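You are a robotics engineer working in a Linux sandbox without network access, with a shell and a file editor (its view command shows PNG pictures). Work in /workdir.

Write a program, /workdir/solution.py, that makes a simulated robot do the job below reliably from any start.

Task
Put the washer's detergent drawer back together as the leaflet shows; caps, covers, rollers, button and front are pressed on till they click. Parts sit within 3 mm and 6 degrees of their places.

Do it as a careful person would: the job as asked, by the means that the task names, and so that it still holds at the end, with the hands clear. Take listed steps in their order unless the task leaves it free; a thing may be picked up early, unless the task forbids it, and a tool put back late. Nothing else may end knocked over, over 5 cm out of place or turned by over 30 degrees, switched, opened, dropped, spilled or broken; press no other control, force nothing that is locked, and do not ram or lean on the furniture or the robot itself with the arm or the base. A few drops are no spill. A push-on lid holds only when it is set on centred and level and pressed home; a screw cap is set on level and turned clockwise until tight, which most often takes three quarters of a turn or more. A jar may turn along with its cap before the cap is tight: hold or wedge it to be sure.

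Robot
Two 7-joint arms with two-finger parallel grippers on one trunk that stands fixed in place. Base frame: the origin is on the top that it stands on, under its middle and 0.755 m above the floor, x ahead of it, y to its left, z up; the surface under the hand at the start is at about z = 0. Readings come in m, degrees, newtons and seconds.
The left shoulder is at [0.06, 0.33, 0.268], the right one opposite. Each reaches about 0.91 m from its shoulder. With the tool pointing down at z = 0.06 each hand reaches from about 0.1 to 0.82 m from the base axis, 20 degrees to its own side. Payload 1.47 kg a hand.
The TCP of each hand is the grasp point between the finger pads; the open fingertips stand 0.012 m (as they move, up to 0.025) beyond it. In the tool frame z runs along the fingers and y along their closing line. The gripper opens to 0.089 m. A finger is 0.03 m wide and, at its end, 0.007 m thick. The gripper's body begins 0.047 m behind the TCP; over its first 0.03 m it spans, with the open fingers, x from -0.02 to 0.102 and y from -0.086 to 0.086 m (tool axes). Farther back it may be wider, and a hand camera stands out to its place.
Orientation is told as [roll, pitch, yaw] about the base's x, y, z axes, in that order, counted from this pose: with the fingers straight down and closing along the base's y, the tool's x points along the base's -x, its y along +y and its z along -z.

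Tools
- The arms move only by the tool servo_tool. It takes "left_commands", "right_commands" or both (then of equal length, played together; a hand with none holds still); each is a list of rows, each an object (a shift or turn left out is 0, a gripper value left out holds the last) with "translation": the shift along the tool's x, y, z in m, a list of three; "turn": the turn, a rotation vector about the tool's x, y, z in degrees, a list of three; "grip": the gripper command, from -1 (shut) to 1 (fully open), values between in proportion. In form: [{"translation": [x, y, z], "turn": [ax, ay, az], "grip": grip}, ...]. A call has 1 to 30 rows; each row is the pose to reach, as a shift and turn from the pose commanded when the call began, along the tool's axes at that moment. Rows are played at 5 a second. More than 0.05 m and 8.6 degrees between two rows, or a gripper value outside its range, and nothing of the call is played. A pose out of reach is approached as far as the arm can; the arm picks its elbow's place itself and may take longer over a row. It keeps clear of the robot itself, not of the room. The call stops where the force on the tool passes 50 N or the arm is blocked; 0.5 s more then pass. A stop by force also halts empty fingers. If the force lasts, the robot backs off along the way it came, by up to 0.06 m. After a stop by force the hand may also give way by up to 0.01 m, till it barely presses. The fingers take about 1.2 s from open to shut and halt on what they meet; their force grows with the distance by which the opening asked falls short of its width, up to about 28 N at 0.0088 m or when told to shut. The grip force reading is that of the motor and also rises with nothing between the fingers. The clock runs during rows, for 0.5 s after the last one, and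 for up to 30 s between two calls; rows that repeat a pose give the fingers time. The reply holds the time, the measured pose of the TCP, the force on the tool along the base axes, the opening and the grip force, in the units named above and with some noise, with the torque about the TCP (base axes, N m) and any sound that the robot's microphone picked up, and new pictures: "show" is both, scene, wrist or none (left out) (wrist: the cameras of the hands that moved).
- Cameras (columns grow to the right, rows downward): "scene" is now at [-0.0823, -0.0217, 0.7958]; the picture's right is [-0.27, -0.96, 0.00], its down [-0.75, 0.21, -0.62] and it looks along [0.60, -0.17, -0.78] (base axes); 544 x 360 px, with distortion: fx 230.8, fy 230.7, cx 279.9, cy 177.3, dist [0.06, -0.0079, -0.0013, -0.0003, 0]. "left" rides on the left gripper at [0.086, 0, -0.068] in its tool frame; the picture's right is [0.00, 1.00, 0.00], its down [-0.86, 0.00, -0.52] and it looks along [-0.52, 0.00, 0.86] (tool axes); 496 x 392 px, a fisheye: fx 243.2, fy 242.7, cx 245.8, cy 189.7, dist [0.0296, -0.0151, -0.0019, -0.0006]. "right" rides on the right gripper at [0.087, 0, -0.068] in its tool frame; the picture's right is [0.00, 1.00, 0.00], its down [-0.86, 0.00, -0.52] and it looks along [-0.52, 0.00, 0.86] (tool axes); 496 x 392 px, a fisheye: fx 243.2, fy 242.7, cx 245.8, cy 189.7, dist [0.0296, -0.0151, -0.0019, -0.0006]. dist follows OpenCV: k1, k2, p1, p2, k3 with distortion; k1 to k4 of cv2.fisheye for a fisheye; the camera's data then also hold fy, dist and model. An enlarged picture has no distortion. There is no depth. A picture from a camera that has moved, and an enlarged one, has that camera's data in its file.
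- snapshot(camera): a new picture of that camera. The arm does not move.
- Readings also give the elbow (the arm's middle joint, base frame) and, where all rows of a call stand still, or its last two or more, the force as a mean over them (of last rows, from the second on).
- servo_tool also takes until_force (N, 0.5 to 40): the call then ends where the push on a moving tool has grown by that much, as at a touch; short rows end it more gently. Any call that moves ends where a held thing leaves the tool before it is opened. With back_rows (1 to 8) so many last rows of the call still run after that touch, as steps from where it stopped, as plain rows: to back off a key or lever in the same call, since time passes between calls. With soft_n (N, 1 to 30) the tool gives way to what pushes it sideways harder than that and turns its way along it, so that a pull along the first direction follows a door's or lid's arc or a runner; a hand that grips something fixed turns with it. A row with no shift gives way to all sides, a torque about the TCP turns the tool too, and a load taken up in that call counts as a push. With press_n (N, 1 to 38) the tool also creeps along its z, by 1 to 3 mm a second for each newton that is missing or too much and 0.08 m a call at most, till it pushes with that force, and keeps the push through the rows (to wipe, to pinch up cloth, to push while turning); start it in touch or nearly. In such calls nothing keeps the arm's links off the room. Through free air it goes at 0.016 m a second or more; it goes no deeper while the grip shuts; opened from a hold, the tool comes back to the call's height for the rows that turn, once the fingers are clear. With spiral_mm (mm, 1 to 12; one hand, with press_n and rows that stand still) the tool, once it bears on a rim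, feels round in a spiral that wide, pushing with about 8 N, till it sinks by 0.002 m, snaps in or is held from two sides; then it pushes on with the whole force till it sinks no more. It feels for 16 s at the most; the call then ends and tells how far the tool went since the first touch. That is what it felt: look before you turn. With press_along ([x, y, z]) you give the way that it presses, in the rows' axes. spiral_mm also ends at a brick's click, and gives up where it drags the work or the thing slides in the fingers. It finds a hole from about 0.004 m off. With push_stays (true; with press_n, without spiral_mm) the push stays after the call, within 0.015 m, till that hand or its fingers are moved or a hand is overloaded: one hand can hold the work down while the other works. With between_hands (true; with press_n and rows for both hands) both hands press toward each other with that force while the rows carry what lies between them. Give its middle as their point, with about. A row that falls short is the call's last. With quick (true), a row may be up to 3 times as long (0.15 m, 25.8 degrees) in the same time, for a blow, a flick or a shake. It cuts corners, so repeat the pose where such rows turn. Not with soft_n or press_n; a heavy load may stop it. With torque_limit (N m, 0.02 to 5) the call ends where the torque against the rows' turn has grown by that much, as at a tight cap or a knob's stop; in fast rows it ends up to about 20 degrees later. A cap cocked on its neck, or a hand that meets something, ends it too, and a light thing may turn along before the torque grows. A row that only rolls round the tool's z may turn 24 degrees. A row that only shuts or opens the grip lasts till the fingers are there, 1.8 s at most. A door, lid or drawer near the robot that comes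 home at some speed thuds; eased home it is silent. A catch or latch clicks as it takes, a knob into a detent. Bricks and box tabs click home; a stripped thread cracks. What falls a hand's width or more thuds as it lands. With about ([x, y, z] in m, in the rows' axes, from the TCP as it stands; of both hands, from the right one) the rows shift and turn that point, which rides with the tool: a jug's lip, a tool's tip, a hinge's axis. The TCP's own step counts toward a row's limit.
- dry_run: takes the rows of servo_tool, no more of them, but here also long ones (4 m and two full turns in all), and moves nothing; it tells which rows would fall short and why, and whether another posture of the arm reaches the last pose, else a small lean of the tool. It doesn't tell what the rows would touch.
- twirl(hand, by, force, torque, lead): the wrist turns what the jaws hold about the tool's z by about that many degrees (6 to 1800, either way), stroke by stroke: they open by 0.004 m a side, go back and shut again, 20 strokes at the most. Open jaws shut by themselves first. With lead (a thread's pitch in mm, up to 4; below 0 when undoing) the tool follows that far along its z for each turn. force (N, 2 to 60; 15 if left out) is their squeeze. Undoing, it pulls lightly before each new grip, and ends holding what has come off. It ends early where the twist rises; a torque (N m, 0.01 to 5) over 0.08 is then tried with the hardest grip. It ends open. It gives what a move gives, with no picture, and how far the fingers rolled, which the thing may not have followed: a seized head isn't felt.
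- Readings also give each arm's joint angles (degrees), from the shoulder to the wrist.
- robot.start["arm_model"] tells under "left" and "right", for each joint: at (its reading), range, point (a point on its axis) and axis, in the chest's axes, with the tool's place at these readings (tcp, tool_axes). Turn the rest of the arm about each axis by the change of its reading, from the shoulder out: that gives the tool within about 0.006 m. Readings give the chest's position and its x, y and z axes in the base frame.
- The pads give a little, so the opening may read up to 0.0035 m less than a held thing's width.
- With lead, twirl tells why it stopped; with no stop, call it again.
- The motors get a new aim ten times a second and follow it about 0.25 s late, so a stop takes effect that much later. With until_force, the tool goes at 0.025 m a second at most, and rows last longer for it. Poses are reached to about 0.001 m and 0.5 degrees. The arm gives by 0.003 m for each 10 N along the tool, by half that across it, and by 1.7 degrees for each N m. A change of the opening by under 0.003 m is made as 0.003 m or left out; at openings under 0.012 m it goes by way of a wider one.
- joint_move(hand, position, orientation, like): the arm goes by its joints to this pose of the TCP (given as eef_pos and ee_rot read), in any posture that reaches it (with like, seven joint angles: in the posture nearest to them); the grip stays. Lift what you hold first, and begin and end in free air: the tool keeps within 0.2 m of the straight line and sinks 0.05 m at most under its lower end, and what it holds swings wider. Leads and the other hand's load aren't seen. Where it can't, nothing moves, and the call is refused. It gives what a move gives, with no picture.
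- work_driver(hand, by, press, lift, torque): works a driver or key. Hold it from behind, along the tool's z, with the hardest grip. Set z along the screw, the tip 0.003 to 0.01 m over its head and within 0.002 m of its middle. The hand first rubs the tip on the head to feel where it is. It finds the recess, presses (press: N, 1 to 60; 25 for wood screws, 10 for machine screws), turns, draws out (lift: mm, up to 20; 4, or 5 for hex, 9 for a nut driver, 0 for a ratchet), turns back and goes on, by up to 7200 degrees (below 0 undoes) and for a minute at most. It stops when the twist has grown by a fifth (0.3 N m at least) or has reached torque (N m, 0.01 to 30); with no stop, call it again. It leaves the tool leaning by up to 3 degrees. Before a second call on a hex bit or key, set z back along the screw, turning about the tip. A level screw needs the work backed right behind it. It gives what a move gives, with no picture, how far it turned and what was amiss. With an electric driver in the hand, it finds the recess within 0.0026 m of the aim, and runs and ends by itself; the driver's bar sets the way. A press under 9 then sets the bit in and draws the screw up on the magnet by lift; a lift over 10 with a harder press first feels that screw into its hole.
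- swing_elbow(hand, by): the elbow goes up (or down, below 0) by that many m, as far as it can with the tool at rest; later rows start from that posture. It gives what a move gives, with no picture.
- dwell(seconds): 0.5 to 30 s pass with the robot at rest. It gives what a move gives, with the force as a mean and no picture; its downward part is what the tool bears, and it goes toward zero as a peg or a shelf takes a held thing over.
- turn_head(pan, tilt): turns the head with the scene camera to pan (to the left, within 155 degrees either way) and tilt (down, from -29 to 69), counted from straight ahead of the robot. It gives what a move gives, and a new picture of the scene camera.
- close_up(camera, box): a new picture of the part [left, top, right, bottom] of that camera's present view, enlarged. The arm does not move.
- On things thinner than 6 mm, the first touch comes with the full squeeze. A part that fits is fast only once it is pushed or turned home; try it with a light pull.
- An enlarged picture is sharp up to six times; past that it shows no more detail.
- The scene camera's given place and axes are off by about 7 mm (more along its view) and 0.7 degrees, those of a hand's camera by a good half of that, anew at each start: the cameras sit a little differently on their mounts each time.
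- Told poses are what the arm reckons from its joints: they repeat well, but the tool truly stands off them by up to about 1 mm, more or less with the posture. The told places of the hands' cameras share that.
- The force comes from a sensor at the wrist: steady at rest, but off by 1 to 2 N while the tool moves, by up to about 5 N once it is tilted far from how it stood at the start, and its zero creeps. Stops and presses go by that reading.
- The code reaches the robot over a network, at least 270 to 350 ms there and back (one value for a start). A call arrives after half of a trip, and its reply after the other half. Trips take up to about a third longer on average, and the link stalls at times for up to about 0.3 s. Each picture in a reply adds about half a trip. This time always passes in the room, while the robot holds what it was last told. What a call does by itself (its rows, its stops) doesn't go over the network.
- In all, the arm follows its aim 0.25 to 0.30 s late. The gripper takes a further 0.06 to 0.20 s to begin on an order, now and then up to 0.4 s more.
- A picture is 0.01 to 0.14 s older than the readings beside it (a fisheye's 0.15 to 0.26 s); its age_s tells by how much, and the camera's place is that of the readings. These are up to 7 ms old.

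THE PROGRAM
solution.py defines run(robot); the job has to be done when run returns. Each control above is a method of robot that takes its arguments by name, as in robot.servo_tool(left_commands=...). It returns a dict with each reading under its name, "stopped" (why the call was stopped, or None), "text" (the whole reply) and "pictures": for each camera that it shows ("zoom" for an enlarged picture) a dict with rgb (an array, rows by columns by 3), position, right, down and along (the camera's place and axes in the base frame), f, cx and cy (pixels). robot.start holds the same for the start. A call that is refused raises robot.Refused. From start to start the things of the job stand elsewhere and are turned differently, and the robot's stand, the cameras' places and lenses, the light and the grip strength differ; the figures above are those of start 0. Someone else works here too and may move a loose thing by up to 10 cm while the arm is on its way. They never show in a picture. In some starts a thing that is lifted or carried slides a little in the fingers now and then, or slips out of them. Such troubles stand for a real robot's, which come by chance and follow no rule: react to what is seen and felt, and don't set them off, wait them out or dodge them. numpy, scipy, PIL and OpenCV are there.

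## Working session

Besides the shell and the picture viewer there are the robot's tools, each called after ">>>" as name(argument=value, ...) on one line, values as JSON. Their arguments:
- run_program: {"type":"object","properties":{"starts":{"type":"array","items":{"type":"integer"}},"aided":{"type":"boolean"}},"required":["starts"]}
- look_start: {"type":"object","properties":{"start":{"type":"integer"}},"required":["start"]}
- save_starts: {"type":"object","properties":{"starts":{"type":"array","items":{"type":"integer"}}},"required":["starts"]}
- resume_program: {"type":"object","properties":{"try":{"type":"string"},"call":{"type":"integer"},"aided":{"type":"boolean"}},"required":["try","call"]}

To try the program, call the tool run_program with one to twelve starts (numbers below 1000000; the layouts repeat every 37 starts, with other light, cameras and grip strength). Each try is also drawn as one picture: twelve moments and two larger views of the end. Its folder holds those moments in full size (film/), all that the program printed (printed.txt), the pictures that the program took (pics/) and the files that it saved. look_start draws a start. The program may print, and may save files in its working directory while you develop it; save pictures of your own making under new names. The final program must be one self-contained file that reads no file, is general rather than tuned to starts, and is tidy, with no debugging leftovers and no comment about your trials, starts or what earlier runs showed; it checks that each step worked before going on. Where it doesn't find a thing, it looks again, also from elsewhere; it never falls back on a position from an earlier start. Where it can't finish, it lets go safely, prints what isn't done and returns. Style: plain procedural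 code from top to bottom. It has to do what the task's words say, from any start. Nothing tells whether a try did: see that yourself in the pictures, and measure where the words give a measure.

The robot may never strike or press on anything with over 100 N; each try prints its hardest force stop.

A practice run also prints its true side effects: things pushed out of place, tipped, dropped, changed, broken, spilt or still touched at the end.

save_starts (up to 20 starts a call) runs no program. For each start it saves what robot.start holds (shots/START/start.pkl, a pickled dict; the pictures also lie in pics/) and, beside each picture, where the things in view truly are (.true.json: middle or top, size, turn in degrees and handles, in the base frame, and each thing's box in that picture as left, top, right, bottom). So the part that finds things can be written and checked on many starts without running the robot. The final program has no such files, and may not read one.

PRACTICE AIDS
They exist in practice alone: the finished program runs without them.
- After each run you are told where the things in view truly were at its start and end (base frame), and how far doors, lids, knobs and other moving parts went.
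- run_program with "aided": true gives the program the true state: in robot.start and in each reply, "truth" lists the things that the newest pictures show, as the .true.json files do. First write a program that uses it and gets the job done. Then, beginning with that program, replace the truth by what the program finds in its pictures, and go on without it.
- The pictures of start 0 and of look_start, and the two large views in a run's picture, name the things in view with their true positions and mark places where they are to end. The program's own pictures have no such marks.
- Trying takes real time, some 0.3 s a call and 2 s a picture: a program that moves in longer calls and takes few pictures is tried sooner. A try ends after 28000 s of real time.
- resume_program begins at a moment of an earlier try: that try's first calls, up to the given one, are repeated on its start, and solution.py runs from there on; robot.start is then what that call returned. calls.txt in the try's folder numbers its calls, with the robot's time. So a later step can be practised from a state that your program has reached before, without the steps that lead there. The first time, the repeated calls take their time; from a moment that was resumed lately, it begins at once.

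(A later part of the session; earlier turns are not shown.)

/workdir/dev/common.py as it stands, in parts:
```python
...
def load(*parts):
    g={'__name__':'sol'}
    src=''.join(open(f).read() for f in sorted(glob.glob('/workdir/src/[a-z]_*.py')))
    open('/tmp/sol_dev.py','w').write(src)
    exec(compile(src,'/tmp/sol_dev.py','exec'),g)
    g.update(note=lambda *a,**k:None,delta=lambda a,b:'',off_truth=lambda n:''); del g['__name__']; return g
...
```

```bash
cd /workdir; cat src/g_handling.py src/h_leaflet.py
```

```text
# ---------------------------------------------------------------------------------- handling


def take(name, hold, width):
    """Measures the part from close by, grips it and lifts it."""
    one, around = things[name], obstacles(name)
    hover = drawn_back(one["pose"] @ hold, 28)
    aside = [aloft(raised(hover, 22) @ frame(side * 60 * Y)) for side in (-1, 1)]
    aside = [pose for pose in sorted(aside, key=lambda pose: norm(pose[:3, 3] - SHOULDER[HAND]))
             if reaches(pose) and clearance(pose, 70, around) > 5]
    hover = raised(hover, 22) if clearance(raised(hover, 22), 70, around) > 5 else aloft(hover)
    views = []
    for pose in aside[:1] + [hover]:
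        travel(pose, width=70)
        views.append(look(HAND, centre(name), one["shape"]["radius"] + 25))
    pose, seen = refit(name, views, [3, 3, 0.5, 0.7, 0.7, 2.5])
    note(name, "seen", round(seen, 2), delta(one["pose"], pose), off_truth(name), stance(HAND, pose @ hold).round(), width, draw=(views[0], [name]))
    if seen < SEEN or apart(one["shape"], pose, one["pose"]) > 12:
        raise RuntimeError("it isn't where it was")
    one["pose"] = settled(name, pose)
    grip = one["pose"] @ hold
    one["missed"].append(grip)
    gape, floor = max(14, width + 12), floor_under(grip, width)
    if clearance(grip, gape, around) < 1.5 or lowest(grip, gape) < floor:
        gape = roomy(width)
    set_fingers(HAND, gape)
    on_floor = min(lowest(grip, width), lowest(grip, gape)) < floor + 1.2
    touched = go(drawn_back(grip, 28), pace=10, rest=0, until_force=8) or go(raised(grip, 2 * on_floor), pace=5, until_force=5)
    if on_floor and not touched:
        touched = go(raised(grip, -5), pace=1.5, until_force=2.5)
    note(name, "down", touched, on_floor, delta(grip, tool(HAND)))
    if touched and offset(grip, tool(HAND)) > 4.5:
        go(drawn_back(aims[HAND], 20), pace=10)
        raise RuntimeError("the hand has met something on its way down")
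    set_fingers(HAND, width - 5)
    note(name, "gripped", opening(HAND), force(HAND))
    if abs(opening(HAND) - width) > 2:
        set_fingers(HAND, gape)
        go(drawn_back(aims[HAND], 20), pace=10)
        raise RuntimeError("the fingers haven't got it properly")
    one["missed"].pop()
    held.update(name=name, hold=inv(one["pose"]) @ tool(HAND), width=opening(HAND))
    go(aloft(aims[HAND]), pace=10, rest=0)


def let_go():
    width = held["width"]
    held.clear()
    set_fingers(HAND, roomy(width))
    go(drawn_back(aims[HAND], 28), pace=10, rest=0)


def set_down(pose):
    """Lowers the held part to this pose, till it touches, and lets it go. A divider isn't pushed on: held by its edges, it would spring out."""
    put = pose @ held["hold"]
    travel(raised(put, 20))
    go(raised(put, 0 if "divider" in held["name"] else -10), pace=2.5, until_force=2.5)
    note(held["name"], "set down", delta(put, tool(HAND)), stance(HAND, put).round(), round(tilt_of(pose)))
    let_go()


def drag(name):
    """Presses the shut fingers on the part and draws it to where it has more room. Returns whether there is a way to do that."""
    one, plan = things[name], dragging_plan(name)
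    if plan is None:
        return False
    top, shift = plan
    one["missed"].clear()
    travel(aloft(top), width=0)
    if go(raised(top, 15), pace=10, rest=0, until_force=8) or not go(raised(top, -10), pace=2.5, until_force=3.5):
        raise RuntimeError("the fingers haven't come down on it")
    note(name, "drag", shift.round(), delta(top, tool(HAND)), force(HAND))
    go(frame(shift) @ aims[HAND], pace=4, until_force=7)
    note(name, "dragged", delta(top, tool(HAND)), force(HAND))
    one["pose"] = frame((tool(HAND) - top)[:3, 3] * [1, 1, 0]) @ one["pose"]
    go(raised(aims[HAND], 25), pace=8, rest=0)
    return True


def set_right(name, holds):
    """Sets the part down on a free spot, upright or nearer to that. If it can't be taken as it lies, drags it clear."""
    for hold, width, pose in resting_plans(name, holds):
        grip, put = things[name]["pose"] @ hold, pose @ hold
        if passable(HAND, aloft(grip), grip, raised(grip, 110), raised(put, 110), put):
            take(name, hold, width)
            set_down(pose)
            return
    if not drag(name):
        raise RuntimeError("there is no way to take it as it lies")


def measure_at_seat(name):
    """Measures the host and the held part in the same pictures. Returns whether they show the drawer."""
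    one, host = things[name], things[name]["host"]
    views = [look(HAND, seat(name)[:3, 3] + one["entry"] * Z, 110), look(HAND, centre(name) - 8 * Z, one["shape"]["radius"] + 22)]
    if not follow_drawer(views, 1):
        return False
    if host != "drawer":
        pose, seen = refit(host, views, [0.7, 0.5, 0.3, 0.2, 0.2, 0.5])
        note(host, round(seen, 2), delta(seat(host), pose))
        if seen > SEEN:
            set_pose(host, pose)
    views = views[1:] + head_view((centre(name) + centre("drawer")) / 2)
    basis = tool(HAND) @ frame(15 * Z)
    found = [refit(name, views, [2.5 * slide, 0.7, 2 * slide, 0.2, 2.5 * slide, 0.15], basis) for slide in (1, 3.5)]
    pose, seen = found[found[1][1] > found[0][1] + 0.04]
    note(name, "in hand", [round(entry[1], 2) for entry in found], delta(basis, pose @ inv(one["pose"]) @ basis), draw=(views[-1], [name]))
    if seen > 0.7 * SEEN:
        one["pose"], held["hold"] = pose, inv(pose) @ tool(HAND)
    return True


def enter(name, turned, spread):
    """Feels the held part into the mouth of its seat, up to spread mm off. Returns its pose at the seat, or None."""
    one, hold, depth = things[name], turned @ held["hold"], 4.5
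    heel, entry = one["heel"], one["entry"]
    if heel:
        shifts = [side * spread * Y for side in (0, 0.35, -0.35, 0.7, -0.7)]
        tipped = frame((heel - 2.5, 0, 0), (6 if heel > 40 else 10) * Y) @ frame(-heel * X)
    else:
        shifts, tipped = [0 * X] + [spread * bearing(angle + 20 * spread) for angle in range(0, 360, 60)], np.eye(4)
    if one["shape"] is FRONT and go(*[raised(seat(name) @ frame(2 * X) @ hold, entry + more) for more in (15, 7)], pace=4, until_force=4):
        return None
    for shift in shifts:
        target = seat(name) @ frame(shift)
        put = target @ tipped @ hold
        if go(raised(put, entry + 5), raised(put, entry + 2), pace=5, rest=0, until_force=6):
            return None
        go(raised(put, entry - depth), pace=1.5, until_force=3 if heel or one["shape"] is FRONT else 7)
        note(name, "enter", np.round(shift, 1), delta(raised(target @ tipped, entry), tool(HAND) @ inv(hold)), force(HAND))
        if tool(HAND)[2, 3] - put[2, 3] < entry - depth + 1.8:
            if heel:
                target = target @ frame(1.2 * X)
                go(raised(target @ frame(2.5 * X) @ tipped @ hold, entry - depth + 0.7), pace=2, rest=0)
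                go(raised(target @ hold, entry - depth + 0.7), pace=1.5, until_force=5)
                note(name, "level", delta(raised(target, entry), tool(HAND) @ inv(hold)), force(HAND))
            return target @ turned
        go(raised(aims[HAND], 4), pace=4, rest=0)
    return None


def insert(name, turned):
    """Carries the held part to its seat, puts it in and lets it go."""
    one = things[name]
    rim = things[one["host"]]["shape"]["boxes"][1, 1, 2] - one["seat"][2, 3]
    for spread in 1.5, 2.2, 2.8:
        travel(aloft(seat(name) @ turned @ held["hold"]))
        if not follow_drawer([look(HAND, seat(name)[:3, 3] + one["entry"] * Z, 130)], 4):
            find_drawer()
            continue
        travel(raised(seat(name) @ turned @ held["hold"], max(one["entry"], rim, 20) + 12))
        if not measure_at_seat(name):
            continue
        short = release_height(name, seat(name) @ turned @ held["hold"], held["width"], obstacles(name))
        if short is None:
            raise RuntimeError("it has slid too far in the fingers")
        target, clicks = enter(name, turned, spread), link["clicks"]
        if target is not None:
            put = raised(target @ held["hold"], short)
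            for push in 6, 12:
                go(raised(put, 0 if short else -1.5), pace=3, until_force=push)
                note(name, "in", short, delta(put, tool(HAND)), force(HAND))
                if tool(HAND)[2, 3] - put[2, 3] < 3.5:
                    let_go()
                    one["pose"], one["clicked"] = seat(name) @ turned, link["clicks"] > clicks
                    return
        go(aloft(aims[HAND]), pace=6, rest=0)
    raise RuntimeError("it doesn't go in")


def press(name):
    """Presses on the part with the fingertips, ever harder, till it clicks."""
    one, gape = things[name], things[name]["gape"]
    spot = carry(seat(name), (-4 * bool(gape), 0, one["shape"]["skin"][:, 2].max() + fingertip(gape)))
    top = min((tool_pose(spot, yaw_of(seat(name)) + yaw + 90 * (not gape)) for yaw in (0, 180)), key=twist_cost)
    travel(raised(top, 16), width=None)
    set_fingers(HAND, gape)
    clicks, idle = link["clicks"], force(HAND)
    touched = go(raised(top, -5), pace=2.5, until_force=3)
    proud = tool(HAND)[2, 3] - top[2, 3]
    note(name, "touch", touched, round(proud, 1))
    top = raised(top, proud)
    if touched and proud < 6:
        for _ in range(14):
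            push = force(HAND) - idle
            if link["clicks"] > clicks or push[2] > 40.5:
                break
            # The arm gives under the push, upward and away from its shoulder; the command makes up for both.
            give = min(6, 43 - push[2]) * (0.55 * Z + 0.28 * bearing(outward(HAND, spot)))
            shift = (0.7 * (top[:3, 3] - tool(HAND)[:3, 3]) + 0.15 * push) * [1, 1, 0] - give
            go(frame(shift) @ about(aims[HAND][:3, 3], frame(turn=0.7 * turn_of(top @ inv(tool(HAND))))) @ aims[HAND], pace=2.5, rest=2)
            note(name, "press", (force(HAND) - idle).round(1), (tool(HAND)[:3, 3] - top[:3, 3]).round(1), link["clicks"] - clicks)
    go(top, raised(top, 25), pace=8, rest=0)
    if link["clicks"] == clicks:
        raise RuntimeError("it hasn't clicked")
    one["clicked"] = True


def drawer_views():
    """Views of the whole drawer from several sides; its place is noted anew from them."""
    views = views_of(centre("drawer"), 150, 240, 25)
    if not follow_drawer(views, 4):
        find_drawer()
        views = views_of(centre("drawer"), 150, 240, 25)
    return views


def seen_in_place(name, pose, views, enough):
    """Measures the part near this pose. Returns whether the views show it on its seat with enough support."""
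    things[name]["pose"] = pose
    things[name]["pose"], seen = refit(name, views, [0.8, 0.8, 1, 0.5, 0.5, 0.5])
    note(name, "after", round(seen, 2), delta(seat(name), things[name]["pose"]), len(views), off_truth(name), draw=(views[0], [name]))
    return seen > enough and at_seat(name)


def check(name):
    """Makes sure by sight that the part sits in its place: at a glance or, if that leaves a doubt, from several sides."""
    here, on_seat = aloft(aims[HAND]), inv(seat(name)) @ things[name]["pose"]
    travel(min((here @ frame(side * 35 * Y) for side in (-1, 1)), key=lambda pose: norm(pose[:3, 3] - SHOULDER[HAND])), width=70)
    views = [look(HAND, centre(name), things[name]["shape"]["radius"] + 50)]
    if not (follow_drawer(views) and seen_in_place(name, seat(name) @ on_seat, views + head_view(centre(name)), SEEN)):
        views = drawer_views()
        if not seen_in_place(name, seat(name) @ on_seat, views, SEEN):
            raise RuntimeError("it isn't seen in its place")


def withdraw():
    """After a mishap: brings the hand up over all parts, and sets down what it still holds."""
    ask("dwell", seconds=0.5)
    if held and abs(opening(HAND) - held["width"]) > 1.5:
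        held.clear()
    go(aloft(aims[HAND]), pace=10)
    if held:
        for _, _, pose in resting_plans(held["name"], [(0, held["hold"], held["width"])]):
            set_down(pose)
            return
        go(raised(aims[HAND], -overhead(aims[HAND])), pace=4, until_force=3)
        let_go()


def fit_part(name, in_doubt):
    """Fits the part, looking for it first if its place is in doubt and anew after each mishap. Returns whether that has worked."""
    one = things[name]
    for _ in range(12):
        try:
            if in_doubt:
                withdraw()
                if not follow_drawer(views_of(centre("drawer"), 150, 260, 15, 1), 4):
                    find_drawer()
                if not find(name):
                    print(f"{name}: it is nowhere to be seen")
                    return False
            in_doubt = True
            if not at_seat(name):
                one["clicked"] = False
                if len(one["missed"]) > 1 and tilt_of(one["pose"]) > 5 and drag(name):
                    continue
                plan = fitting_plan(name, usual_holds(name))
                holds = [] if plan else list(pinch_holds(name))
                plan = plan or fitting_plan(name, holds)
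                note(name, "plan", plan is not None, len(holds))
                if plan is None:
                    set_right(name, holds)
                    continue
                take(name, *plan[:2])
                insert(name, plan[2])
            if one["gape"] is not None and not one["clicked"]:
                press(name)
            check(name)
            one["fitted"] = True
            return True
        except (RuntimeError, link["robot"].Refused) as mishap:
            print(f"{name}: {mishap}")
            note("MISHAP", name, mishap, tool(HAND)[:3, 3].round())
            in_doubt = True
    return False


# ---------------------------------------------------------------------------------- the leaflet

# The leaflet is a board on a foot. Its x runs down the page to the foot, its z out of the page.
LEAFLET_PLACE = frame((275, 0, 133), 60 * Y)    # upright, in the free space between the arms
SIDES = {"left": 1, "right": -1}


def search_leaflet(camera, point, slopes, heights):
    """The pose at which the camera sees most of the leaflet's board near the point, at about one of these slopes; else None."""
    view, found = look(camera, point, 380), []
    attitudes = [spin(yaw) @ frame(turn=slope * Y) for slope in slopes for yaw in range(-48, 49, 6)]
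    for pose in candidates(LEAFLET, "white", view, heights, lambda sight: attitudes, [0], (), (point, 200), 5):
        for slack in [20, 20, 20, 5, 5, 5], [6, 6, 6, 2, 2, 2]:
            pose, seen = fit(LEAFLET, "white", pose, [view], slack)
        if abs(pose[2, 3] - np.mean(heights)) < 40:
            found.append((pose, seen * min(1, len(outline(LEAFLET, pose, view)[0]) / (0.5 * len(LEAFLET["points"])))))
    pose, seen = best(found)
    things["leaflet"]["pose"] = pose if seen > 0.77 else None
    note("leaflet", [round(entry[1], 2) for entry in found], pose is not None and (pose[:3, 3].round(), turn_of(pose).round()), draw=(view, ["leaflet"]))
    return things["leaflet"]["pose"]


def find_leaflet():
    """The leaflet's pose, fallen over the work or standing before it; None if it is seen in neither way."""
    fallen = SWEEP[0] + 90 * Z, (-25, -35, -45), (105, 135)
    board = search_leaflet("scene", *fallen)
    for spot in np.array([(330, -170, 133), (330, -20, 133)]):
        if board is None:
            travel(viewpoint(spot, 430, 180, 40, -19))
            board = search_leaflet(HAND, spot, (60,), (133,))
    if board is None:
        travel(viewpoint(fallen[0], 430, 180, 5))
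        board = search_leaflet(HAND, *fallen)
    return board


def beside_leaflet(hand, board, gap):
    """The tool pose at which the sides of both open fingers stand this far from the board's edge, their tips slanting under it."""
    side = SIDES[hand]
    return board @ frame((55, side * (210 + gap), -4), -10 * side * X) @ tool_pose((0, 15 * side, -6), 90)


def between(start, end, share):
    """The pose at this share of the way from one pose to another."""
    change = inv(start) @ end
    return start @ frame(share * change[:3, 3], share * turn_of(change))


def move_beside(start, end, count, **options):
    """Moves both hands from one (board's pose, gap) to another in so many rows."""
    way = [(between(start[0], end[0], share), start[1] + share * (end[1] - start[1])) for share in np.minimum(1, np.arange(1, count + 3) / count)]
    return play({hand: [beside_leaflet(hand, *step) for step in way] for hand in SIDES}, **options)


def stand_leaflet_up(board):
    """Takes the leaflet between both hands, lifts it off the work and stands it upright between the arms."""
    gap, above = 35, board @ frame(60 * Z)
    for hand in SIDES:
        move(hand, aloft(beside_leaflet(hand, above, gap), 340), width=70)
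        trim_aim(hand)
        if move(hand, beside_leaflet(hand, above, gap), pace=5, until_force=8):
            raise RuntimeError("a hand has met something over it")
    if move_beside((above, gap), (board, gap), 12, until_force=6):
        raise RuntimeError("a hand has met something beside it")
    idle = {hand: force(hand) for hand in SIDES}
    move_beside((board, gap), (board, -12), 20, until_force=5)
    gap = np.mean([side * (aims[hand] - beside_leaflet(hand, board, 0))[:3, 3] @ board[:3, 1] for hand, side in SIDES.items()])
    note("touched", gap)
    if abs(gap) > 9:
        raise RuntimeError("it isn't between the hands")
    for goal in board, aloft(board, 285), frame((380, 0, 285), 60 * Y), raised(LEAFLET_PLACE, 100), raised(LEAFLET_PLACE, 30):
        start, change = board, inv(board) @ goal
        count = 5 if goal is board else int(np.ceil(max(norm(change[:3, 3]) / 35, norm(turn_of(change)) / 9)))
        for share in np.arange(1, count + 1) / count:
            squeeze = np.mean([side * (force(hand) - idle[hand]) @ board[:3, 1] for hand, side in SIDES.items()])
            if squeeze < 3 and goal is not start:
                raise RuntimeError("it has slipped from between the hands")
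            step = between(start, goal, share), gap - 0.17 * np.clip(14 - squeeze, -12, 12)
            note("carry", round(squeeze, 1), round(gap, 1), board[:3, 3].round(), force("left"), force("right"), link["left_elbow"], link["right_elbow"])
            move_beside((board, gap), step, 10)
            board, gap = step
    move_beside((board, gap), (raised(board, -60), gap), 20, until_force=4)
    board = raised(board, np.mean([aims[hand][2, 3] - beside_leaflet(hand, board, gap)[2, 3] for hand in SIDES]))
    note("stood", board[:3, 3].round(), force("left"), force("right"))
    move_beside((board, gap), (board, 15), 15)


def park(hand):
    """Takes the hand aside and up, out of the head's view of the work."""
    spot = tool_pose((430, SIDES[hand] * 500, 340), 180)
    if offset(spot, aims[hand]) > 10:
        aside = frame(30 * SIDES[hand] * Y) @ aims[hand]
        move(hand, aside, aloft(aside, 360), spot, pace=25)
        trim_aim(hand)


def clear_leaflet():
    """Notes where the leaflet stands. If it has fallen over the work, stands it up first."""
    things["leaflet"] = thing(LEAFLET, "white", 180)
    for _ in range(5):
        try:
            for hand in SIDES:
                park(hand)
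            board = find_leaflet()
            if board is None or board[0, 3] < 330:
                return
            park(HAND)
            stand_leaflet_up(board)
        except RuntimeError as mishap:
            print(f"leaflet: {mishap}")
    raise RuntimeError("the leaflet is in the way")
```

```bash
cd /workdir; ls shots | wc -l; ls shots/0 shots/0/pics; python3 - <<'E'
import json
d=json.load(open('/workdir/shots/0/pics/000_scene.true.json'))
print(json.dumps(d)[:2500])
E
grep -n "tray\|divider" runs/038_start4024/printed.txt | head -30; cat dev/verify.py; cat dev/x_log.py
```

```text
40
shots/0:
pics
start.pkl

shots/0/pics:
000_left.json
000_left.png
000_left.true.json
000_right.json
000_right.png
000_right.true.json
000_scene.json
000_scene.png
000_scene.true.json
{"time_s": 0.0, "things": [{"name": "detergent drawer", "centre": [0.535, -0.169, 0.024], "size": [0.156, 0.252, 0.047], "yaw": 110.0, "tilt": 0, "foot_top_z": [0.0, 0.047], "box": [244, 151, 304, 206]}, {"name": "liquid gate", "centre": [0.506, -0.534, 0.035], "size": [0.054, 0.003, 0.06], "yaw": 91.0, "tilt": 0, "foot_top_z": [0.005, 0.065], "box": [347, 155, 360, 166]}, {"name": "powder baffle", "centre": [0.504, -0.454, 0.035], "size": [0.054, 0.003, 0.06], "yaw": 91.0, "tilt": 0, "foot_top_z": [0.005, 0.065], "box": [331, 159, 343, 170]}, {"name": "prewash divider", "centre": [0.502, -0.379, 0.035], "size": [0.042, 0.003, 0.06], "yaw": 91.0, "tilt": 0, "foot_top_z": [0.005, 0.065], "box": [316, 163, 326, 173]}, {"name": "bleach cup", "centre": [0.475, 0.06, 0.031], "size": [0.043, 0.1, 0.052], "yaw": 90.0, "tilt": 0, "foot_top_z": [0.005, 0.057], "box": [212, 182, 228, 212]}, {"name": "softener cup", "centre": [0.475, 0.133, 0.031], "size": [0.043, 0.1, 0.052], "yaw": 90.0, "tilt": 0, "foot_top_z":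 [0.005, 0.057], "box": [193, 186, 210, 217]}, {"name": "yellow siphon cap", "centre": [0.493, 0.207, 0.036], "size": [0.018, 0.018, 0.062], "yaw": 90.0, "tilt": 0, "foot_top_z": [0.005, 0.067], "box": [175, 195, 186, 208]}, {"name": "yellow cup cover", "centre": [0.578, 0.064, 0.018], "size": [0.043, 0.056, 0.026], "yaw": 90.0, "tilt": 0, "foot_top_z": [0.005, 0.031], "box": [211, 174, 223, 185]}, {"name": "guide roller", "centre": [0.569, -0.46, 0.012], "size": [0.024, 0.024, 0.014], "yaw": 91.0, "tilt": 0, "foot_top_z": [0.005, 0.019], "box": [328, 154, 334, 160]}, {"name": "blue siphon cap", "centre": [0.437, 0.207, 0.036], "size": [0.018, 0.018, 0.062], "yaw": 90.0, "tilt": 0, "foot_top_z": [0.005, 0.067], "box": [175, 208, 186, 220]}, {"name": "blue cup cover", "centre": [0.578, 0.137, 0.018], "size": [0.043, 0.056, 0.026], "yaw": 90.0, "tilt": 0, "foot_top_z": [0.005, 0.031], "box": [193, 178, 206, 189]}, {"name": "guide roller", "centre": [0.567, -0.396, 0.012], "size": [0.024, 0.024, 0.014], "yaw": 91.0, "tilt": 0, "foot_top_z": [0.005, 0.019], "box": [315, 157, 321, 163]}, {"name": "release button", "centre": [0.57, 0.215, 0.019], "size": [0.03, 0.029, 0.028], "yaw": 90.0, "tilt": 0, "foot_top_z": [0.005, 0.033], "box": [174, 185, 184, 193]}, {"name": "drawer front panel", "centre": [0.436, -0.461, 0.04], "size": [0.176, 0.022, 0.07], "yaw": 91.0, "tilt": 0, "foot_top_z": [0.005, 0.075], "box": [324, 163, 368, 186]}, {"name": "detergent drawer leaf
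1:teal divider: the fingers haven't got it properly
import numpy as np,sys
# per line: start, then x y z yaw (mm, deg) of drawer, gate, baffle, prewash, bleach, softener, ycap, ycover, roller, bcap, bcover, roller, button, front
SEATS=[(20,0,34,180),(-70,0,34,180),(-55,-53,34,180),(46,-53,30,360),(46,53,30,360),(18,-53,43,0),(68,-53,62,180),(-116,59,31,0),(18,53,43,0),(68,53,62,180),(-116,59,31,0),(-65,53,48,0),(112,0,40,360)]
for l in sys.stdin:
    s,*v=l.split(); v=np.array(v,float).reshape(-1,4); a=np.radians(v[0,3]-90); R=np.array([[np.cos(a),-np.sin(a)],[np.sin(a),np.cos(a)]]); o=v[0,:2]+3*R[:,0]
    d=[];t=[]
    for (x,y,z,rep),p in zip(SEATS,v[1:]):
        q=(p[:2]-o)@R
        if x==-116: q[1]=abs(q[1])
        d.append(np.linalg.norm(np.r_[q-[x,y],p[2]-z])); t.append(abs((p[3]-v[0,3]+rep/2)%rep-rep/2) if rep else 0)
    print(s,'worst %.1f mm %.0f deg'%(max(d),max(t)),'z',np.abs(v[1:,2]-[s[2] for s in SEATS]).max())


# ---- development only
import pickle as _pickle, re as _re, traceback as _tb
_LOG=open('log.txt','w'); _N=[0]; _CALLS=[]
_NAMES={'detergent drawer':'drawer','liquid gate':'teal divider','powder baffle':'grey divider','prewash divider':'red divider','bleach cup':'yellow cup','softener cup':'blue cup','yellow siphon cap':'yellow cap','blue siphon cap':'blue cap','yellow cup cover':'yellow cover','blue cup cover':'blue cover','guide roller':'roller','release button':'button','drawer front panel':'front','detergent drawer leaflet':'stand'}
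_TRUTH={}
def delta(a,b):
    d=inv(a)@b; return '['+' '.join('%.1f'%v for v in np.r_[d[:3,3],turn_of(d)])+']'
def off_truth(name):
    c=[t for k,t in _TRUTH.items() if _NAMES.get(t['name'])==name.replace('left ','').replace('right ','')]
    if not c or things[name]['pose'] is None: return '?'
    t=min(c,key=lambda t:norm(np.array(t['centre'])*1000-centre(name)))
    return 'off %s yaw %.1f tilt %s'%((centre(name)-np.array(t['centre'])*1000).round(1).tolist(),(yaw_of(things[name]['pose'])-t['yaw']+180)%180-90,t['tilt'])
def note(*a,reply=None,draw=None,hand='right'):
    s=' '.join(str(round(float(x),2) if isinstance(x,float) else x) for x in a).replace('np.float64','')
    if reply is not None:
        extra=[l for l in reply['text'].split('\n') if not _re.match(r'(time_s|left[_ ]|right[_ ]|chest |head pan)',l)]
        s+=' F%s w%.1f/%.1f '%(reply.get(hand+'_contact_force'),1000*reply['left_width'],1000*reply['right_width'])+' '.join(e.replace('the force on the tool changed by as much as was asked; the commanded pose now lies on the row\'s line, as far along as the tool got','UF') for e in extra)
    if draw is not None:
        v,names=draw; im=v['rgb'].copy()
        for k,n in enumerate(names):
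            if things[n]['pose'] is not None:
                for u in outline(things[n]['shape'],things[n]['pose'],v,others(n))[1].round().astype(int): im[u[1],u[0]]=((255,0,255),(0,255,255))[k%2]
        _N[0]+=1; cv2.imwrite('d%03d.png'%_N[0],im[...,::-1]); s+=' <d%d>'%_N[0]
    _LOG.write('%d %.0f %s\n'%(len(_CALLS),link['time_s'],s)); _LOG.flush()
_ask=ask
def ask(name,**k):
    try: r=_ask(name,**k)
    except Exception as e:
        _CALLS.append((name,k,e.args)); raise
    _CALLS.append((name,k,r))
    for t in r.get('truth') or []:
        key=t['name']
        if key=='guide roller': key+=str(sum(1 for u in r['truth'][:r['truth'].index(t)] if u['name']==key))
        _TRUTH[key]=t
    if r.get('stopped') and 'as much as was asked' not in str(r['stopped']): _LOG.write('%d STOP %s\n'%(len(_CALLS),r['stopped']))
    for l in r['text'].split('\n'):
        if _re.search('sound|heard|short',l): _LOG.write('%d TEXT %s\n'%(len(_CALLS),l[:200]))
    return r
_run=run
def run(robot):
    try: _run(robot)
    except Exception:
        _LOG.write(_tb.format_exc()); raise
    finally:
        _LOG.flush(); _pickle.dump((dict(robot.start),_CALLS,_FITS),open('calls.pkl','wb'))
_FITS=[]
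_refit=refit
def refit(name,views,slack,basis=None):
    pose,seen=_refit(name,views,slack,basis)
    if name!='drawer' and 'lenses' in globals():
        _FITS.append(dict(call=len(_CALLS),name=name,pose=pose,seen=seen,held=bool(held),views=[{k:v[k] for k in('rgb','f','centre','told','camera','robot')} for v in views],
          lenses={c:{k:l[k].copy() for k in('correction','white')} for c,l in lenses.items()},poses={n:t['pose'] for n,t in things.items()}))
    return pose,seen
_RECS=[]
_recognise=recognise
def recognise(name,views,within,sure):
    state=dict(call=len(_CALLS),name=name,within=within,sure=sure,views=[{k:v[k] for k in('rgb','f','centre','told','camera','robot')} for v in views],
          lenses={c:{k:l[k].copy() for k in('correction','white','place')} for c,l in lenses.items()},poses={n:t['pose'] for n,t in things.items()},fitted={n:t['fitted'] for n,t in things.items()})
    pose,seen=_recognise(name,views,within,sure)
    if sure>0.8:
        _RECS.append(dict(state,pose=pose,seen=seen,truth=dict(_TRUTH))); _pickle.dump(_RECS,open('recs.pkl','wb'))
    return pose,seen
```

```bash
cd /workdir; grep -n "tray\|divider" runs/038_start4024/log.txt | head -30 | cut -c1-220; for f in runs/038_*/log.txt; do grep " tray " $f | cut -c1-80; done
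```

```text
6:24 44 tray 0 0.65 [ 500. -548.   -4.] -176
7:28 54 tray 1 0.61 [513.  53.  -6.] 179
11:28 54 teal divider 0.73 ?
12:28 54 grey divider 0.76 ?
15:28 54 red divider 0.65 ?
24:28 54 red divider plan True 0
25:33 94 red divider seen 0.93 [-0.3 0.4 -0.6 0.5 -0.0 0.5] ? [ 496. -466.   70.   -0.    0.    0.   93.] 3 <d5>
26:36 101 red divider down False False [-0.3 0.3 0.6 -0.1 -0.1 -0.1]
27:37 103 red divider gripped 2.8 [ 0.2 -0.2 -0.2]
31:44 110 red divider in hand [0.75, 0.75] [-0.2 -1.0 0.1 0.0 0.1 0.0] <d6>
32:46 115 red divider enter [0. 0. 0.] [0.2 -0.1 -4.5 -0.1 -0.1 0.1] [ 0.3 -0.2 -0.3]
33:47 119 red divider in 0 [0.1 -0.8 -0.4 0.1 0.1 -0.1] [ 0.1 -0.1  0.5]
36:52 124 red divider after 0.85 [0.7 0.3 -0.4 -0.3 0.1 179.7] 2 ? <d7>
37:52 124 grey divider plan True 0
38:56 129 grey divider seen 0.78 [0.0 0.0 0.6 -0.1 -0.2 0.1] ? [ 501. -541.   71.    0.    0.   -0.   94.] 3 <d8>
39:59 136 grey divider down False False [-0.4 -0.4 -0.3 0.2 -0.0 -0.1]
40:60 138 grey divider gripped 2.8 [-0.3 -0.4  0.1]
44:67 146 grey divider in hand [0.63, 0.62] [0.0 -1.3 -0.7 0.1 0.2 -0.0] <d9>
45:69 151 grey divider enter [0. 0. 0.] [0.4 -0.2 -4.6 -0.2 -0.1 0.1] [ 0.5 -0.4 -0.2]
46:70 155 grey divider in 0 [-0.4 -1.1 -0.8 0.1 0.1 -0.1] [-1.5 -0.4  4.9]
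49:75 160 grey divider after 0.84 [0.6 0.2 -0.5 -0.5 0.5 180.0] 2 ? <d10>
50:75 160 teal divider plan True 0
51:79 167 teal divider seen 0.41 [4.0 -0.4 -0.0 -0.4 -1.0 2.1] ? [467. 180.  71.   1.  -0.   0. 181.] 3 <d11>
52:82 174 teal divider down False False [0.1 -0.1 0.2 0.0 -0.3 0.3]
53:83 176 teal divider gripped 0.0 [ 0.2  0.  -0.1]
54:85 179 MISHAP teal divider the fingers haven't got it properly [468. 180.  91.]
59:97 202 teal divider recognised 0.26 [0.26, 0.24, 0.22, 0.22, 0.16]
60:97 202 teal divider inspected [467. 180.  20.] 0.26 ? <d12>
61:101 240 teal divider swept [467. 180.  20.] 0.32 [489.  84.  36.]
65:108 277 teal divider recognised 0.41 [0.41, 0.41, 0.4, 0.4, 0.38]
24 47 tray 0 0.64 [ 521. -465.   -6.] 175
28 58 tray 1 0.75 [509. 144.  -7.] 0
24 46 tray 0 0.71 [ 529. -450.   -7.] 166
28 56 tray 1 0.85 [508. 145.  -7.] 180
66 195 tray 0 0.67 [ 576. -563.   -4.] 3
70 205 tray 1 0.72 [559.  45.   1.] 0
24 47 tray 0 0.66 [ 489. -575.   -4.] 0
28 57 tray 1 0.71 [507.  46.  -3.] -180
24 48 tray 0 0.69 [ 514. -461.   -4.] 11
28 58 tray 1 0.81 [508. 143.  -9.] 180
24 44 tray 0 0.65 [ 500. -548.   -4.] -176
28 54 tray 1 0.61 [513.  53.  -6.] 179
24 46 tray 0 0.69 [ 522. -522.   -4.] 2
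28 56 tray 1 0.8 [507.  91.  -2.] 180
24 47 tray 0 0.69 [ 527. -511.   -4.] -4
28 57 tray 1 0.72 [510.  96.  -1.] 0
```

```bash
cd /workdir; cat src/c_vision.py; cat dev/replay.py | head -60
```

```text
# ---------------------------------------------------------------------------------- seeing

# Ranges of hue, saturation and value.
COLOURS = {
    "blue": ((193, 245), (0.12, 2), (0.06, 2)), "yellow": ((37, 78), (0.27, 2), (0.12, 2)),
    "orange": ((19, 40), (0.33, 2), (0.33, 2)), "red": ((-20, 16), (0.42, 2), (0.12, 2)),
    "teal": ((147, 196), (0.27, 2), (0.1, 2)), "grey": ((-99, 399), (-1, 0.26), (0.17, 0.8)),
    "black": ((-99, 399), (-1, 0.3), (-1, 0.47)), "white": ((-99, 399), (-1, 0.24), (0.27, 2)),
    "green": ((95, 150), (0.2, 2), (0.08, 2))}
LEVEL = np.array([1, 1, 0, 0, 0, 1])


def eye_pose(view):
    return view["told"] @ lenses[view["camera"]]["correction"]


def project(view, points):
    seen = carry(inv(eye_pose(view)), points)
    return view["centre"] + view["f"] * seen[..., :2] / np.maximum(seen[..., 2:], 1)


def rays(view, pixels):
    return np.c_[(pixels - view["centre"]) / view["f"], np.ones(len(pixels))] @ eye_pose(view)[:3, :3].T


def pixel_size(view, point):
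    return carry(inv(eye_pose(view)), point)[..., 2] / view["f"]


def in_picture(view, pixels, border=6):
    return ((pixels > border) & (pixels < np.array(view["rgb"].shape[1::-1]) - 1 - border)).all(-1)


def values_at(picture, pixels):
    columns, rows = np.round(pixels).astype(int).clip(0, np.array(picture.shape[1::-1]) - 1).T
    return picture[rows, columns]


def smooth(view):
    if "smooth" not in view:
        view["smooth"] = cv2.GaussianBlur(view["rgb"].astype(np.float32), (0, 0), 0.9)
    return view["smooth"]


def likeness(view, colour):
    """For each pixel: 1 if it has this colour, 0.5 if it may have it in shade or glare, else 0."""
    if colour not in view:
        picture = smooth(view) / np.float32(255 * lenses[view["camera"]]["white"])
        hue, saturation, value = cv2.split(cv2.cvtColor(picture, cv2.COLOR_RGB2HSV))
        beyond = np.array([np.maximum(low - channel, channel - high) / soft for channel, (low, high), soft
                           in zip(((hue + 60) % 360 - 60, saturation, value), COLOURS[colour], (6, 0.1, 0.1))])
        view[colour] = sum(np.clip(give - beyond, 0, 1).prod(0) for give in (0.5, 1.8)) / 2
    return view[colour]


def edge_distances(view):
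    """For each of eight directions, how many pixels it is to the next edge that faces that way."""
    if "edges" not in view:
        gx, gy = (cv2.Sobel(smooth(view), cv2.CV_32F, 1 - i, i, scale=1 / 4) for i in (0, 1))
        xx, xy, yy = (cv2.GaussianBlur((a * b).sum(2), (0, 0), 0.8) for a, b in ((gx, gx), (gx, gy), (gy, gy)))
        strength, angle = np.hypot(xx - yy, 2 * xy) ** 0.5, np.arctan2(2 * xy, xx - yy) / 2
        rows, columns = np.indices(strength.shape, dtype=np.float32)
        ridge = (strength > max(5, 2.5 * np.median(strength))) & (view["unknown"] > 0)
        for side in (-1, 1):
            ridge &= strength >= cv2.remap(strength, columns + side * np.cos(angle), rows + side * np.sin(angle), cv2.INTER_LINEAR)
        view["edges"] = np.array([cv2.distanceTransform(
            1 - (ridge & (np.cos(2 * (angle - way * np.pi / 8)) > 0.7)).astype(np.uint8), cv2.DIST_L2, 3) for way in range(8)])
    return view["edges"]


def in_sight(view, points, others):
    """Which points lie in the picture, hidden neither by the robot nor by the other things."""
    eye = eye_pose(view)[:3, 3]
    seen = in_picture(view, project(view, points))
    points = points + 1.5 * unit(eye - points)      # what a point rests on doesn't hide it
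    for shape, pose in view["robot"] + list(others):
        back = inv(pose)
        if not inside(shape, carry(back, eye[None]))[0]:
            seen[seen] = ~screened(shape, carry(back, points[seen]), carry(back, eye))
    return seen


def outline(shape, pose, view, others=(), most=700):
    """The shape's visible edge points (in its own frame), their pixels and the edges' normals in the picture."""
    eye = carry(inv(pose), eye_pose(view)[:3, 3])
    points, along = [shape["points"]], [shape["along"]]
    for x, y, r0, _, z0, z1 in shape["drums"][shape["drums"][:, 2] == shape["drums"][:, 3]]:
        toward = np.degrees(np.arctan2(eye[1] - y, eye[0] - x))
        half = np.degrees(np.arccos(min(1, r0 / (1e-6 + np.hypot(eye[0] - x, eye[1] - y)))))
        for side in (-1, 1):
            points.append(np.array([[x, y, z] for z in steps(z0, z1, shape["step"])]) + r0 * bearing(toward + side * half))
            along.append(np.tile(Z, (len(points[-1]), 1)))
    points, along = np.vstack(points), np.vstack(along)
    keep = np.flatnonzero(in_picture(view, project(view, carry(pose, points)))
                          & (norm(np.cross(along, unit(points - eye)), axis=1) > 0.25))
    keep = keep[::1 + len(keep) // (2 * most)]
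    keep = keep[~screened(shape, points[keep], eye)]
    keep = keep[in_sight(view, carry(pose, points[keep]), others)]
    pixels = project(view, carry(pose, points[keep]))
    run = unit(project(view, carry(pose, points[keep] + 0.3 * along[keep])) - pixels)
    return points[keep], pixels, run[:, ::-1] * [-1, 1]


def without(view, known):
    """The view with the edges of the known things struck out, so that nothing else is matched to them."""
    unknown = np.ones_like(view["unknown"])
    for i, (shape, pose) in enumerate(known):
        points, pixels, _ = outline(shape, pose, view, known[:i] + known[i + 1:], len(shape["points"]))
        for pixel, size in zip(np.round(pixels).astype(int).tolist(), pixel_size(view, carry(pose, points))):
            cv2.circle(unknown, pixel, max(2, round(1.3 / size)), 0, -1)
        if shape is LEAFLET:    # the parts are printed on it
            eye, sights = eye_pose(view)[:3, 3], rays(view, np.indices(unknown.shape).reshape(2, -1)[::-1].T)
            unknown[screened(shape, carry(inv(pose), eye + 900 * sights), carry(inv(pose), eye), -5).reshape(unknown.shape)] = 0
    return dict({key: value for key, value in view.items() if key != "edges"}, unknown=unknown)


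def probes(shape, pose, view, others=(), most=130):
    """Edge points with their directions, and points just inside and just outside the shape's image."""
    points, _, normals = outline(shape, pose, view, others, most)
    eye, points = eye_pose(view), carry(pose, points)
    ways = np.arctan2(normals[:, 1], normals[:, 0])
    across = normals @ eye[:3, :2].T
    size = pixel_size(view, carry(pose, shape["middle"]))
    beside = []
    for gap, wanted in (max(1.2, 1.2 * size), True), (max(2.5, 3 * size), False):
        both = np.vstack([points + gap * across, points - gap * across])
        far = carry(inv(pose), 3 * both - 2 * eye[:3, 3])
        beside.append(both[screened(shape, far, carry(inv(pose), eye[:3, 3]), 0) == wanted])
    inner, outer = beside[0][::2], beside[1]
    return points, ways, inner, outer[in_sight(view, outer, others)]


def agreement(view, colour, probe, motions, tolerance):
    """How well edges and colour bear out the probes after each of these motions."""
    points, ways, inner, outer = probe
    if min(len(points), len(inner)) < 6:
        return np.zeros(len(motions))
    to_eye = (inv(eye_pose(view)) @ motions)[:, :3].astype(np.float32)
    seen = to_eye[:, :, :3] @ np.vstack([points, inner, outer]).T.astype(np.float32) + to_eye[:, :, 3:]
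    scale = view["f"] / np.maximum(seen[:, 2], 1)
    height, width = view["rgb"].shape[:2]
    columns = (seen[:, 0] * scale + (view["centre"][0] + 0.5)).clip(0, width - 1).astype(np.int32)
    rows = (seen[:, 1] * scale + (view["centre"][1] + 0.5)).clip(0, height - 1).astype(np.int32)
    count, turn = len(points), to_eye[:, :2, :3] @ eye_pose(view)[:3, :2]
    roll = np.arctan2(turn[:, 1, :1] - turn[:, 0, 1:], turn[:, 0, :1] + turn[:, 1, 1:])
    ways = ((ways + roll) * (8 / np.pi) + 16.5).astype(np.int32) & 7
    reach = max(1.5, tolerance / pixel_size(view, points.mean(0)))
    on_edge = 1 - (np.minimum(1, edge_distances(view)[ways, rows[:, :count], columns[:, :count]] / reach) ** 2).mean(1)
    like = likeness(view, colour)[rows[:, count:], columns[:, count:]]
    return on_edge + 0.6 * like[:, :len(inner)].mean(1) - 0.4 * like[:, len(inner):].sum(1) / max(1, len(outer))


def nudged(basis, twists):
    """The motions that shift and turn by these twists along and about the axes of the basis."""
    return basis @ frame(twists[..., :3], twists[..., 3:]) @ inv(basis)


def hunt(shape, colour, pose, views, slack, basis=None, others=(), tries=700):
    """The pose near the given one that agrees best with the views; slack says how far each of six motions may go."""
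    basis = frame(carry(pose, shape["middle"])) if basis is None else basis
    dice, slack = np.random.default_rng(0), np.asarray(slack, float)
    marks = [probes(shape, pose, view, others) for view in views]
    sway = max(slack[:3].max(), np.radians(slack[3:].max()) * shape["radius"] / 2)
    twists = np.zeros((1, 6))
    for scale in 1, 0.4, 0.16, 0.07:
        twists = np.vstack([twists, twists[dice.integers(len(twists), size=tries)] + scale * slack * dice.normal(size=(tries, 6))])
        motions = nudged(basis, twists)
        score = np.mean([agreement(view, colour, probe, motions, 0.7 * scale * sway) for view, probe in zip(views, marks)], 0)
        score -= 0.01 * ((twists / np.maximum(slack, 1e-6)) ** 2).sum(1)
        twists = twists[np.argsort(-score)[:12]]
    return nudged(basis, twists[0]) @ pose


def match(shape, pose, view, others, reach):
    """For each visible edge point, the picture's edge within reach (pixels): points, pixels, normals and weights."""
    points, pixels, normals = outline(shape, pose, view, others)
    if not len(points):
        return points, pixels, normals, np.zeros(0)
    offsets = np.arange(-reach - 1.5, reach + 1.6, 0.5)
    profile = 0
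    for aside in -3, -1.5, 0, 1.5, 3:
        spots = ((pixels + aside * normals[:, ::-1] * [1, -1])[:, None] + offsets[:, None] * normals[:, None]).astype(np.float32)
        profile = profile + cv2.remap(smooth(view), spots[..., 0], spots[..., 1], cv2.INTER_LINEAR, borderMode=cv2.BORDER_REPLICATE) / 5
    slope = norm(profile[:, 4:] - profile[:, :-4], axis=2)
    offsets = offsets[3:-3]
    peaks = np.where((slope[:, 1:-1] > slope[:, :-2]) & (slope[:, 1:-1] >= slope[:, 2:]), slope[:, 1:-1], 0)
    best, each = (peaks * np.exp(-1.4 * (offsets / reach) ** 2)).argmax(1), np.arange(len(points))
    before, top, after = (slope[each, best + i] for i in range(3))
    found = offsets[best] + np.clip(0.25 * (before - after) / np.minimum(before - 2 * top + after, -1e-6), -0.25, 0.25)
    pixels = pixels + found[:, None] * normals
    return points, pixels, normals, np.clip((peaks[each, best] - 4) / 10, 0, 1) * values_at(view["unknown"], pixels)


def solve(pose, views, matches, slack, basis, scatter, lens_slack=np.zeros(6)):
    """The twist of the thing, and of the camera on its mount, that lays the edge points best on their matches."""
    slack = np.r_[slack, lens_slack]
    free, twist = slack > 0, np.zeros(12)
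    for _ in range(5):
        normal, pull = np.diag(1 / slack[free] ** 2), -twist[free] / slack[free] ** 2
        for view, (points, pixels, normals, weights) in zip(views, matches):
            to_eye = inv(eye_pose(view) @ frame(twist[6:9], twist[9:]))
            seen = carry(to_eye @ nudged(basis, twist[:6]) @ pose, points)
            flat, axes = seen[:, :2] / seen[:, 2:], to_eye @ basis
            miss = ((pixels - view["centre"] - view["f"] * flat) * normals).sum(1)
            slope = view["f"] / seen[:, 2:] * np.c_[normals, -(normals * flat).sum(1)]
            change = np.c_[slope @ axes[:3, :3], np.radians(np.cross(seen - axes[:3, 3], slope) @ axes[:3, :3]),
                           -slope, -np.radians(np.cross(seen, slope))][:, free]
            weights = weights / (1 + (miss / scatter) ** 2) * min(1, 150 / max(1, len(miss)))
            normal, pull = normal + change.T @ (weights[:, None] * change), pull + change.T @ (weights * miss)
        twist[free] += np.linalg.solve(normal, pull)
    return twist


def refine(shape, pose, views, slack, basis=None, others=()):
    """Draws the pose onto the edges in the views."""
    basis = frame(carry(pose, shape["middle"])) if basis is None else basis
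    fitted = pose
    for reach in 1.5, 0.9, 0.6:
        pixels = [max(2 + reach, reach / pixel_size(view, carry(pose, shape["middle"]))) for view in views]
        matches = [match(shape, fitted, view, others, within) for view, within in zip(views, pixels)]
        fitted = nudged(basis, solve(pose, views, matches, slack, basis, np.mean(pixels) / 4)[:6]) @ pose
    return fitted


def support(shape, colour, pose, views, others=()):
    """From 0 to 1, the share of the shape's visible edges that the views show, lessened where its colour is missing."""
    shares, counts = [], []
    for view in views:
        near = max(1, 0.5 / pixel_size(view, carry(pose, shape["middle"])))
        points, pixels, _, weights = match(shape, pose, view, others, 2.5 * near)
        inner = probes(shape, pose, view, others)[2]
        if min(len(points), len(inner)) >= 12:
            miss = norm(pixels - project(view, carry(pose, points)), axis=1)
            coloured = values_at(likeness(view, colour), project(view, inner)).mean()
            shares.append(np.mean(np.minimum(1, 2 * weights) * (miss < near)) * min(1, coloured / 0.72))
            counts.append(len(points))
    return float(np.average(shares, weights=counts)) if shares else 0.0


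def fit(shape, colour, pose, views, slack, basis=None, others=()):
    """The best pose near the given one, and its support."""
    pose = refine(shape, hunt(shape, colour, pose, views, slack, basis, others), views, slack, basis, others)
    return pose, support(shape, colour, pose, views, others)


def patches(view, colour, radius, grid):
    """Lines of sight, about grid mm apart, through each patch of the colour that is large enough for this radius."""
    ahead = rays(view, np.array([view["rgb"].shape[1::-1]]) / 2)[0]
    size = eye_pose(view)[2, 3] / max(0.3, -ahead[2]) / view["f"]
    stride = max(1, int(grid / size))
    mask = cv2.morphologyEx((likeness(view, colour) > 0.7).astype(np.uint8), cv2.MORPH_OPEN, np.ones((2, 2)))
    _, labels, stats, _ = cv2.connectedComponentsWithStats(cv2.dilate(mask, np.ones((stride + 2, stride + 2))))
    for label in 1 + np.argsort(-stats[1:, cv2.CC_STAT_AREA])[:14]:
        if stats[label, cv2.CC_STAT_AREA] * size ** 2 > 0.12 * radius ** 2:
            sights = rays(view, stride * np.argwhere(labels[::stride, ::stride] == label)[:, ::-1])
            yield sights[sights[:, 2] < -0.2]


def candidates(shape, colour, view, heights, attitudes, rolls, others, within, most):
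    """Poses at which the shape may lie, with its middle at one of the heights and in the circle (point, radius) within.
    attitudes(sight) lists the ways it may be turned; each is also rolled about the line of sight by the rolls."""
    grid, eye, found = np.clip(shape["radius"] / 9, 2.5, 7), eye_pose(view)[:3, 3], []
    for sights in patches(view, colour, shape["radius"], grid):
        for height in heights:
            spots = eye + sights * ((height - eye[2]) / sights[:, 2:])
            spots = spots[norm((spots - within[0])[:, :2], axis=1) < within[1]]
            spots = spots[in_sight(view, spots, others)]
            if len(spots) < 3:
                continue
            spots = spots[::1 + len(spots) * len(rolls) // 8000]
            centre = spots[norm(spots - spots.mean(0), axis=1).argmin()]
            sight = unit(centre - eye)
            motions = (frame(spots)[:, None] @ frame(turn=np.outer(rolls, sight)) @ frame(-centre)).reshape(-1, 4, 4)
            for attitude in attitudes(sight):
                pose = frame(centre) @ attitude @ frame(-shape["middle"])
                score = agreement(view, colour, probes(shape, pose, view, most=70), motions, 1.3 * grid)
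                found += [(score[i], motions[i] @ pose) for i in np.argsort(-score)[:3]]
    chosen = []
    for _, pose in sorted(found, key=lambda entry: -entry[0]):
        if len(chosen) < most and all(apart(shape, pose, other) > 3 * grid for other in chosen):
            chosen.append(pose)
    return chosen


def apart(shape, pose, other):
    """How far the shape's skin at most lies from where it is in the other pose."""
    points = shape["skin"][::1 + len(shape["skin"]) // 40]
    return norm(carry(pose, points) - carry(other, points), axis=1).max()
import sys,os,pickle
run=sys.argv[1]; d='/workdir/runs/'+run
start,calls=pickle.load(open(d+'/calls.pkl','rb'))[:2]
class R:
    class Refused(Exception): pass
    def __init__(s): s.start=start; s.i=0
    def dry_run(s,**k): return {'text':'every row is in reach'}
    def __getattr__(s,n):
        def f(**k):
            c=calls[s.i]; s.i+=1; assert c[0]==n,(s.i,c[0],n); return c[2]
        return f
src=open(d+'/solution.py').read().split('# ---- development only')[0]+open('/workdir/dev/x_log.py').read()
os.makedirs('/tmp/rp/'+run,exist_ok=True); os.chdir('/tmp/rp/'+run)
g={}; exec(compile(src,'sol','exec'),g); g['run'](R())
```

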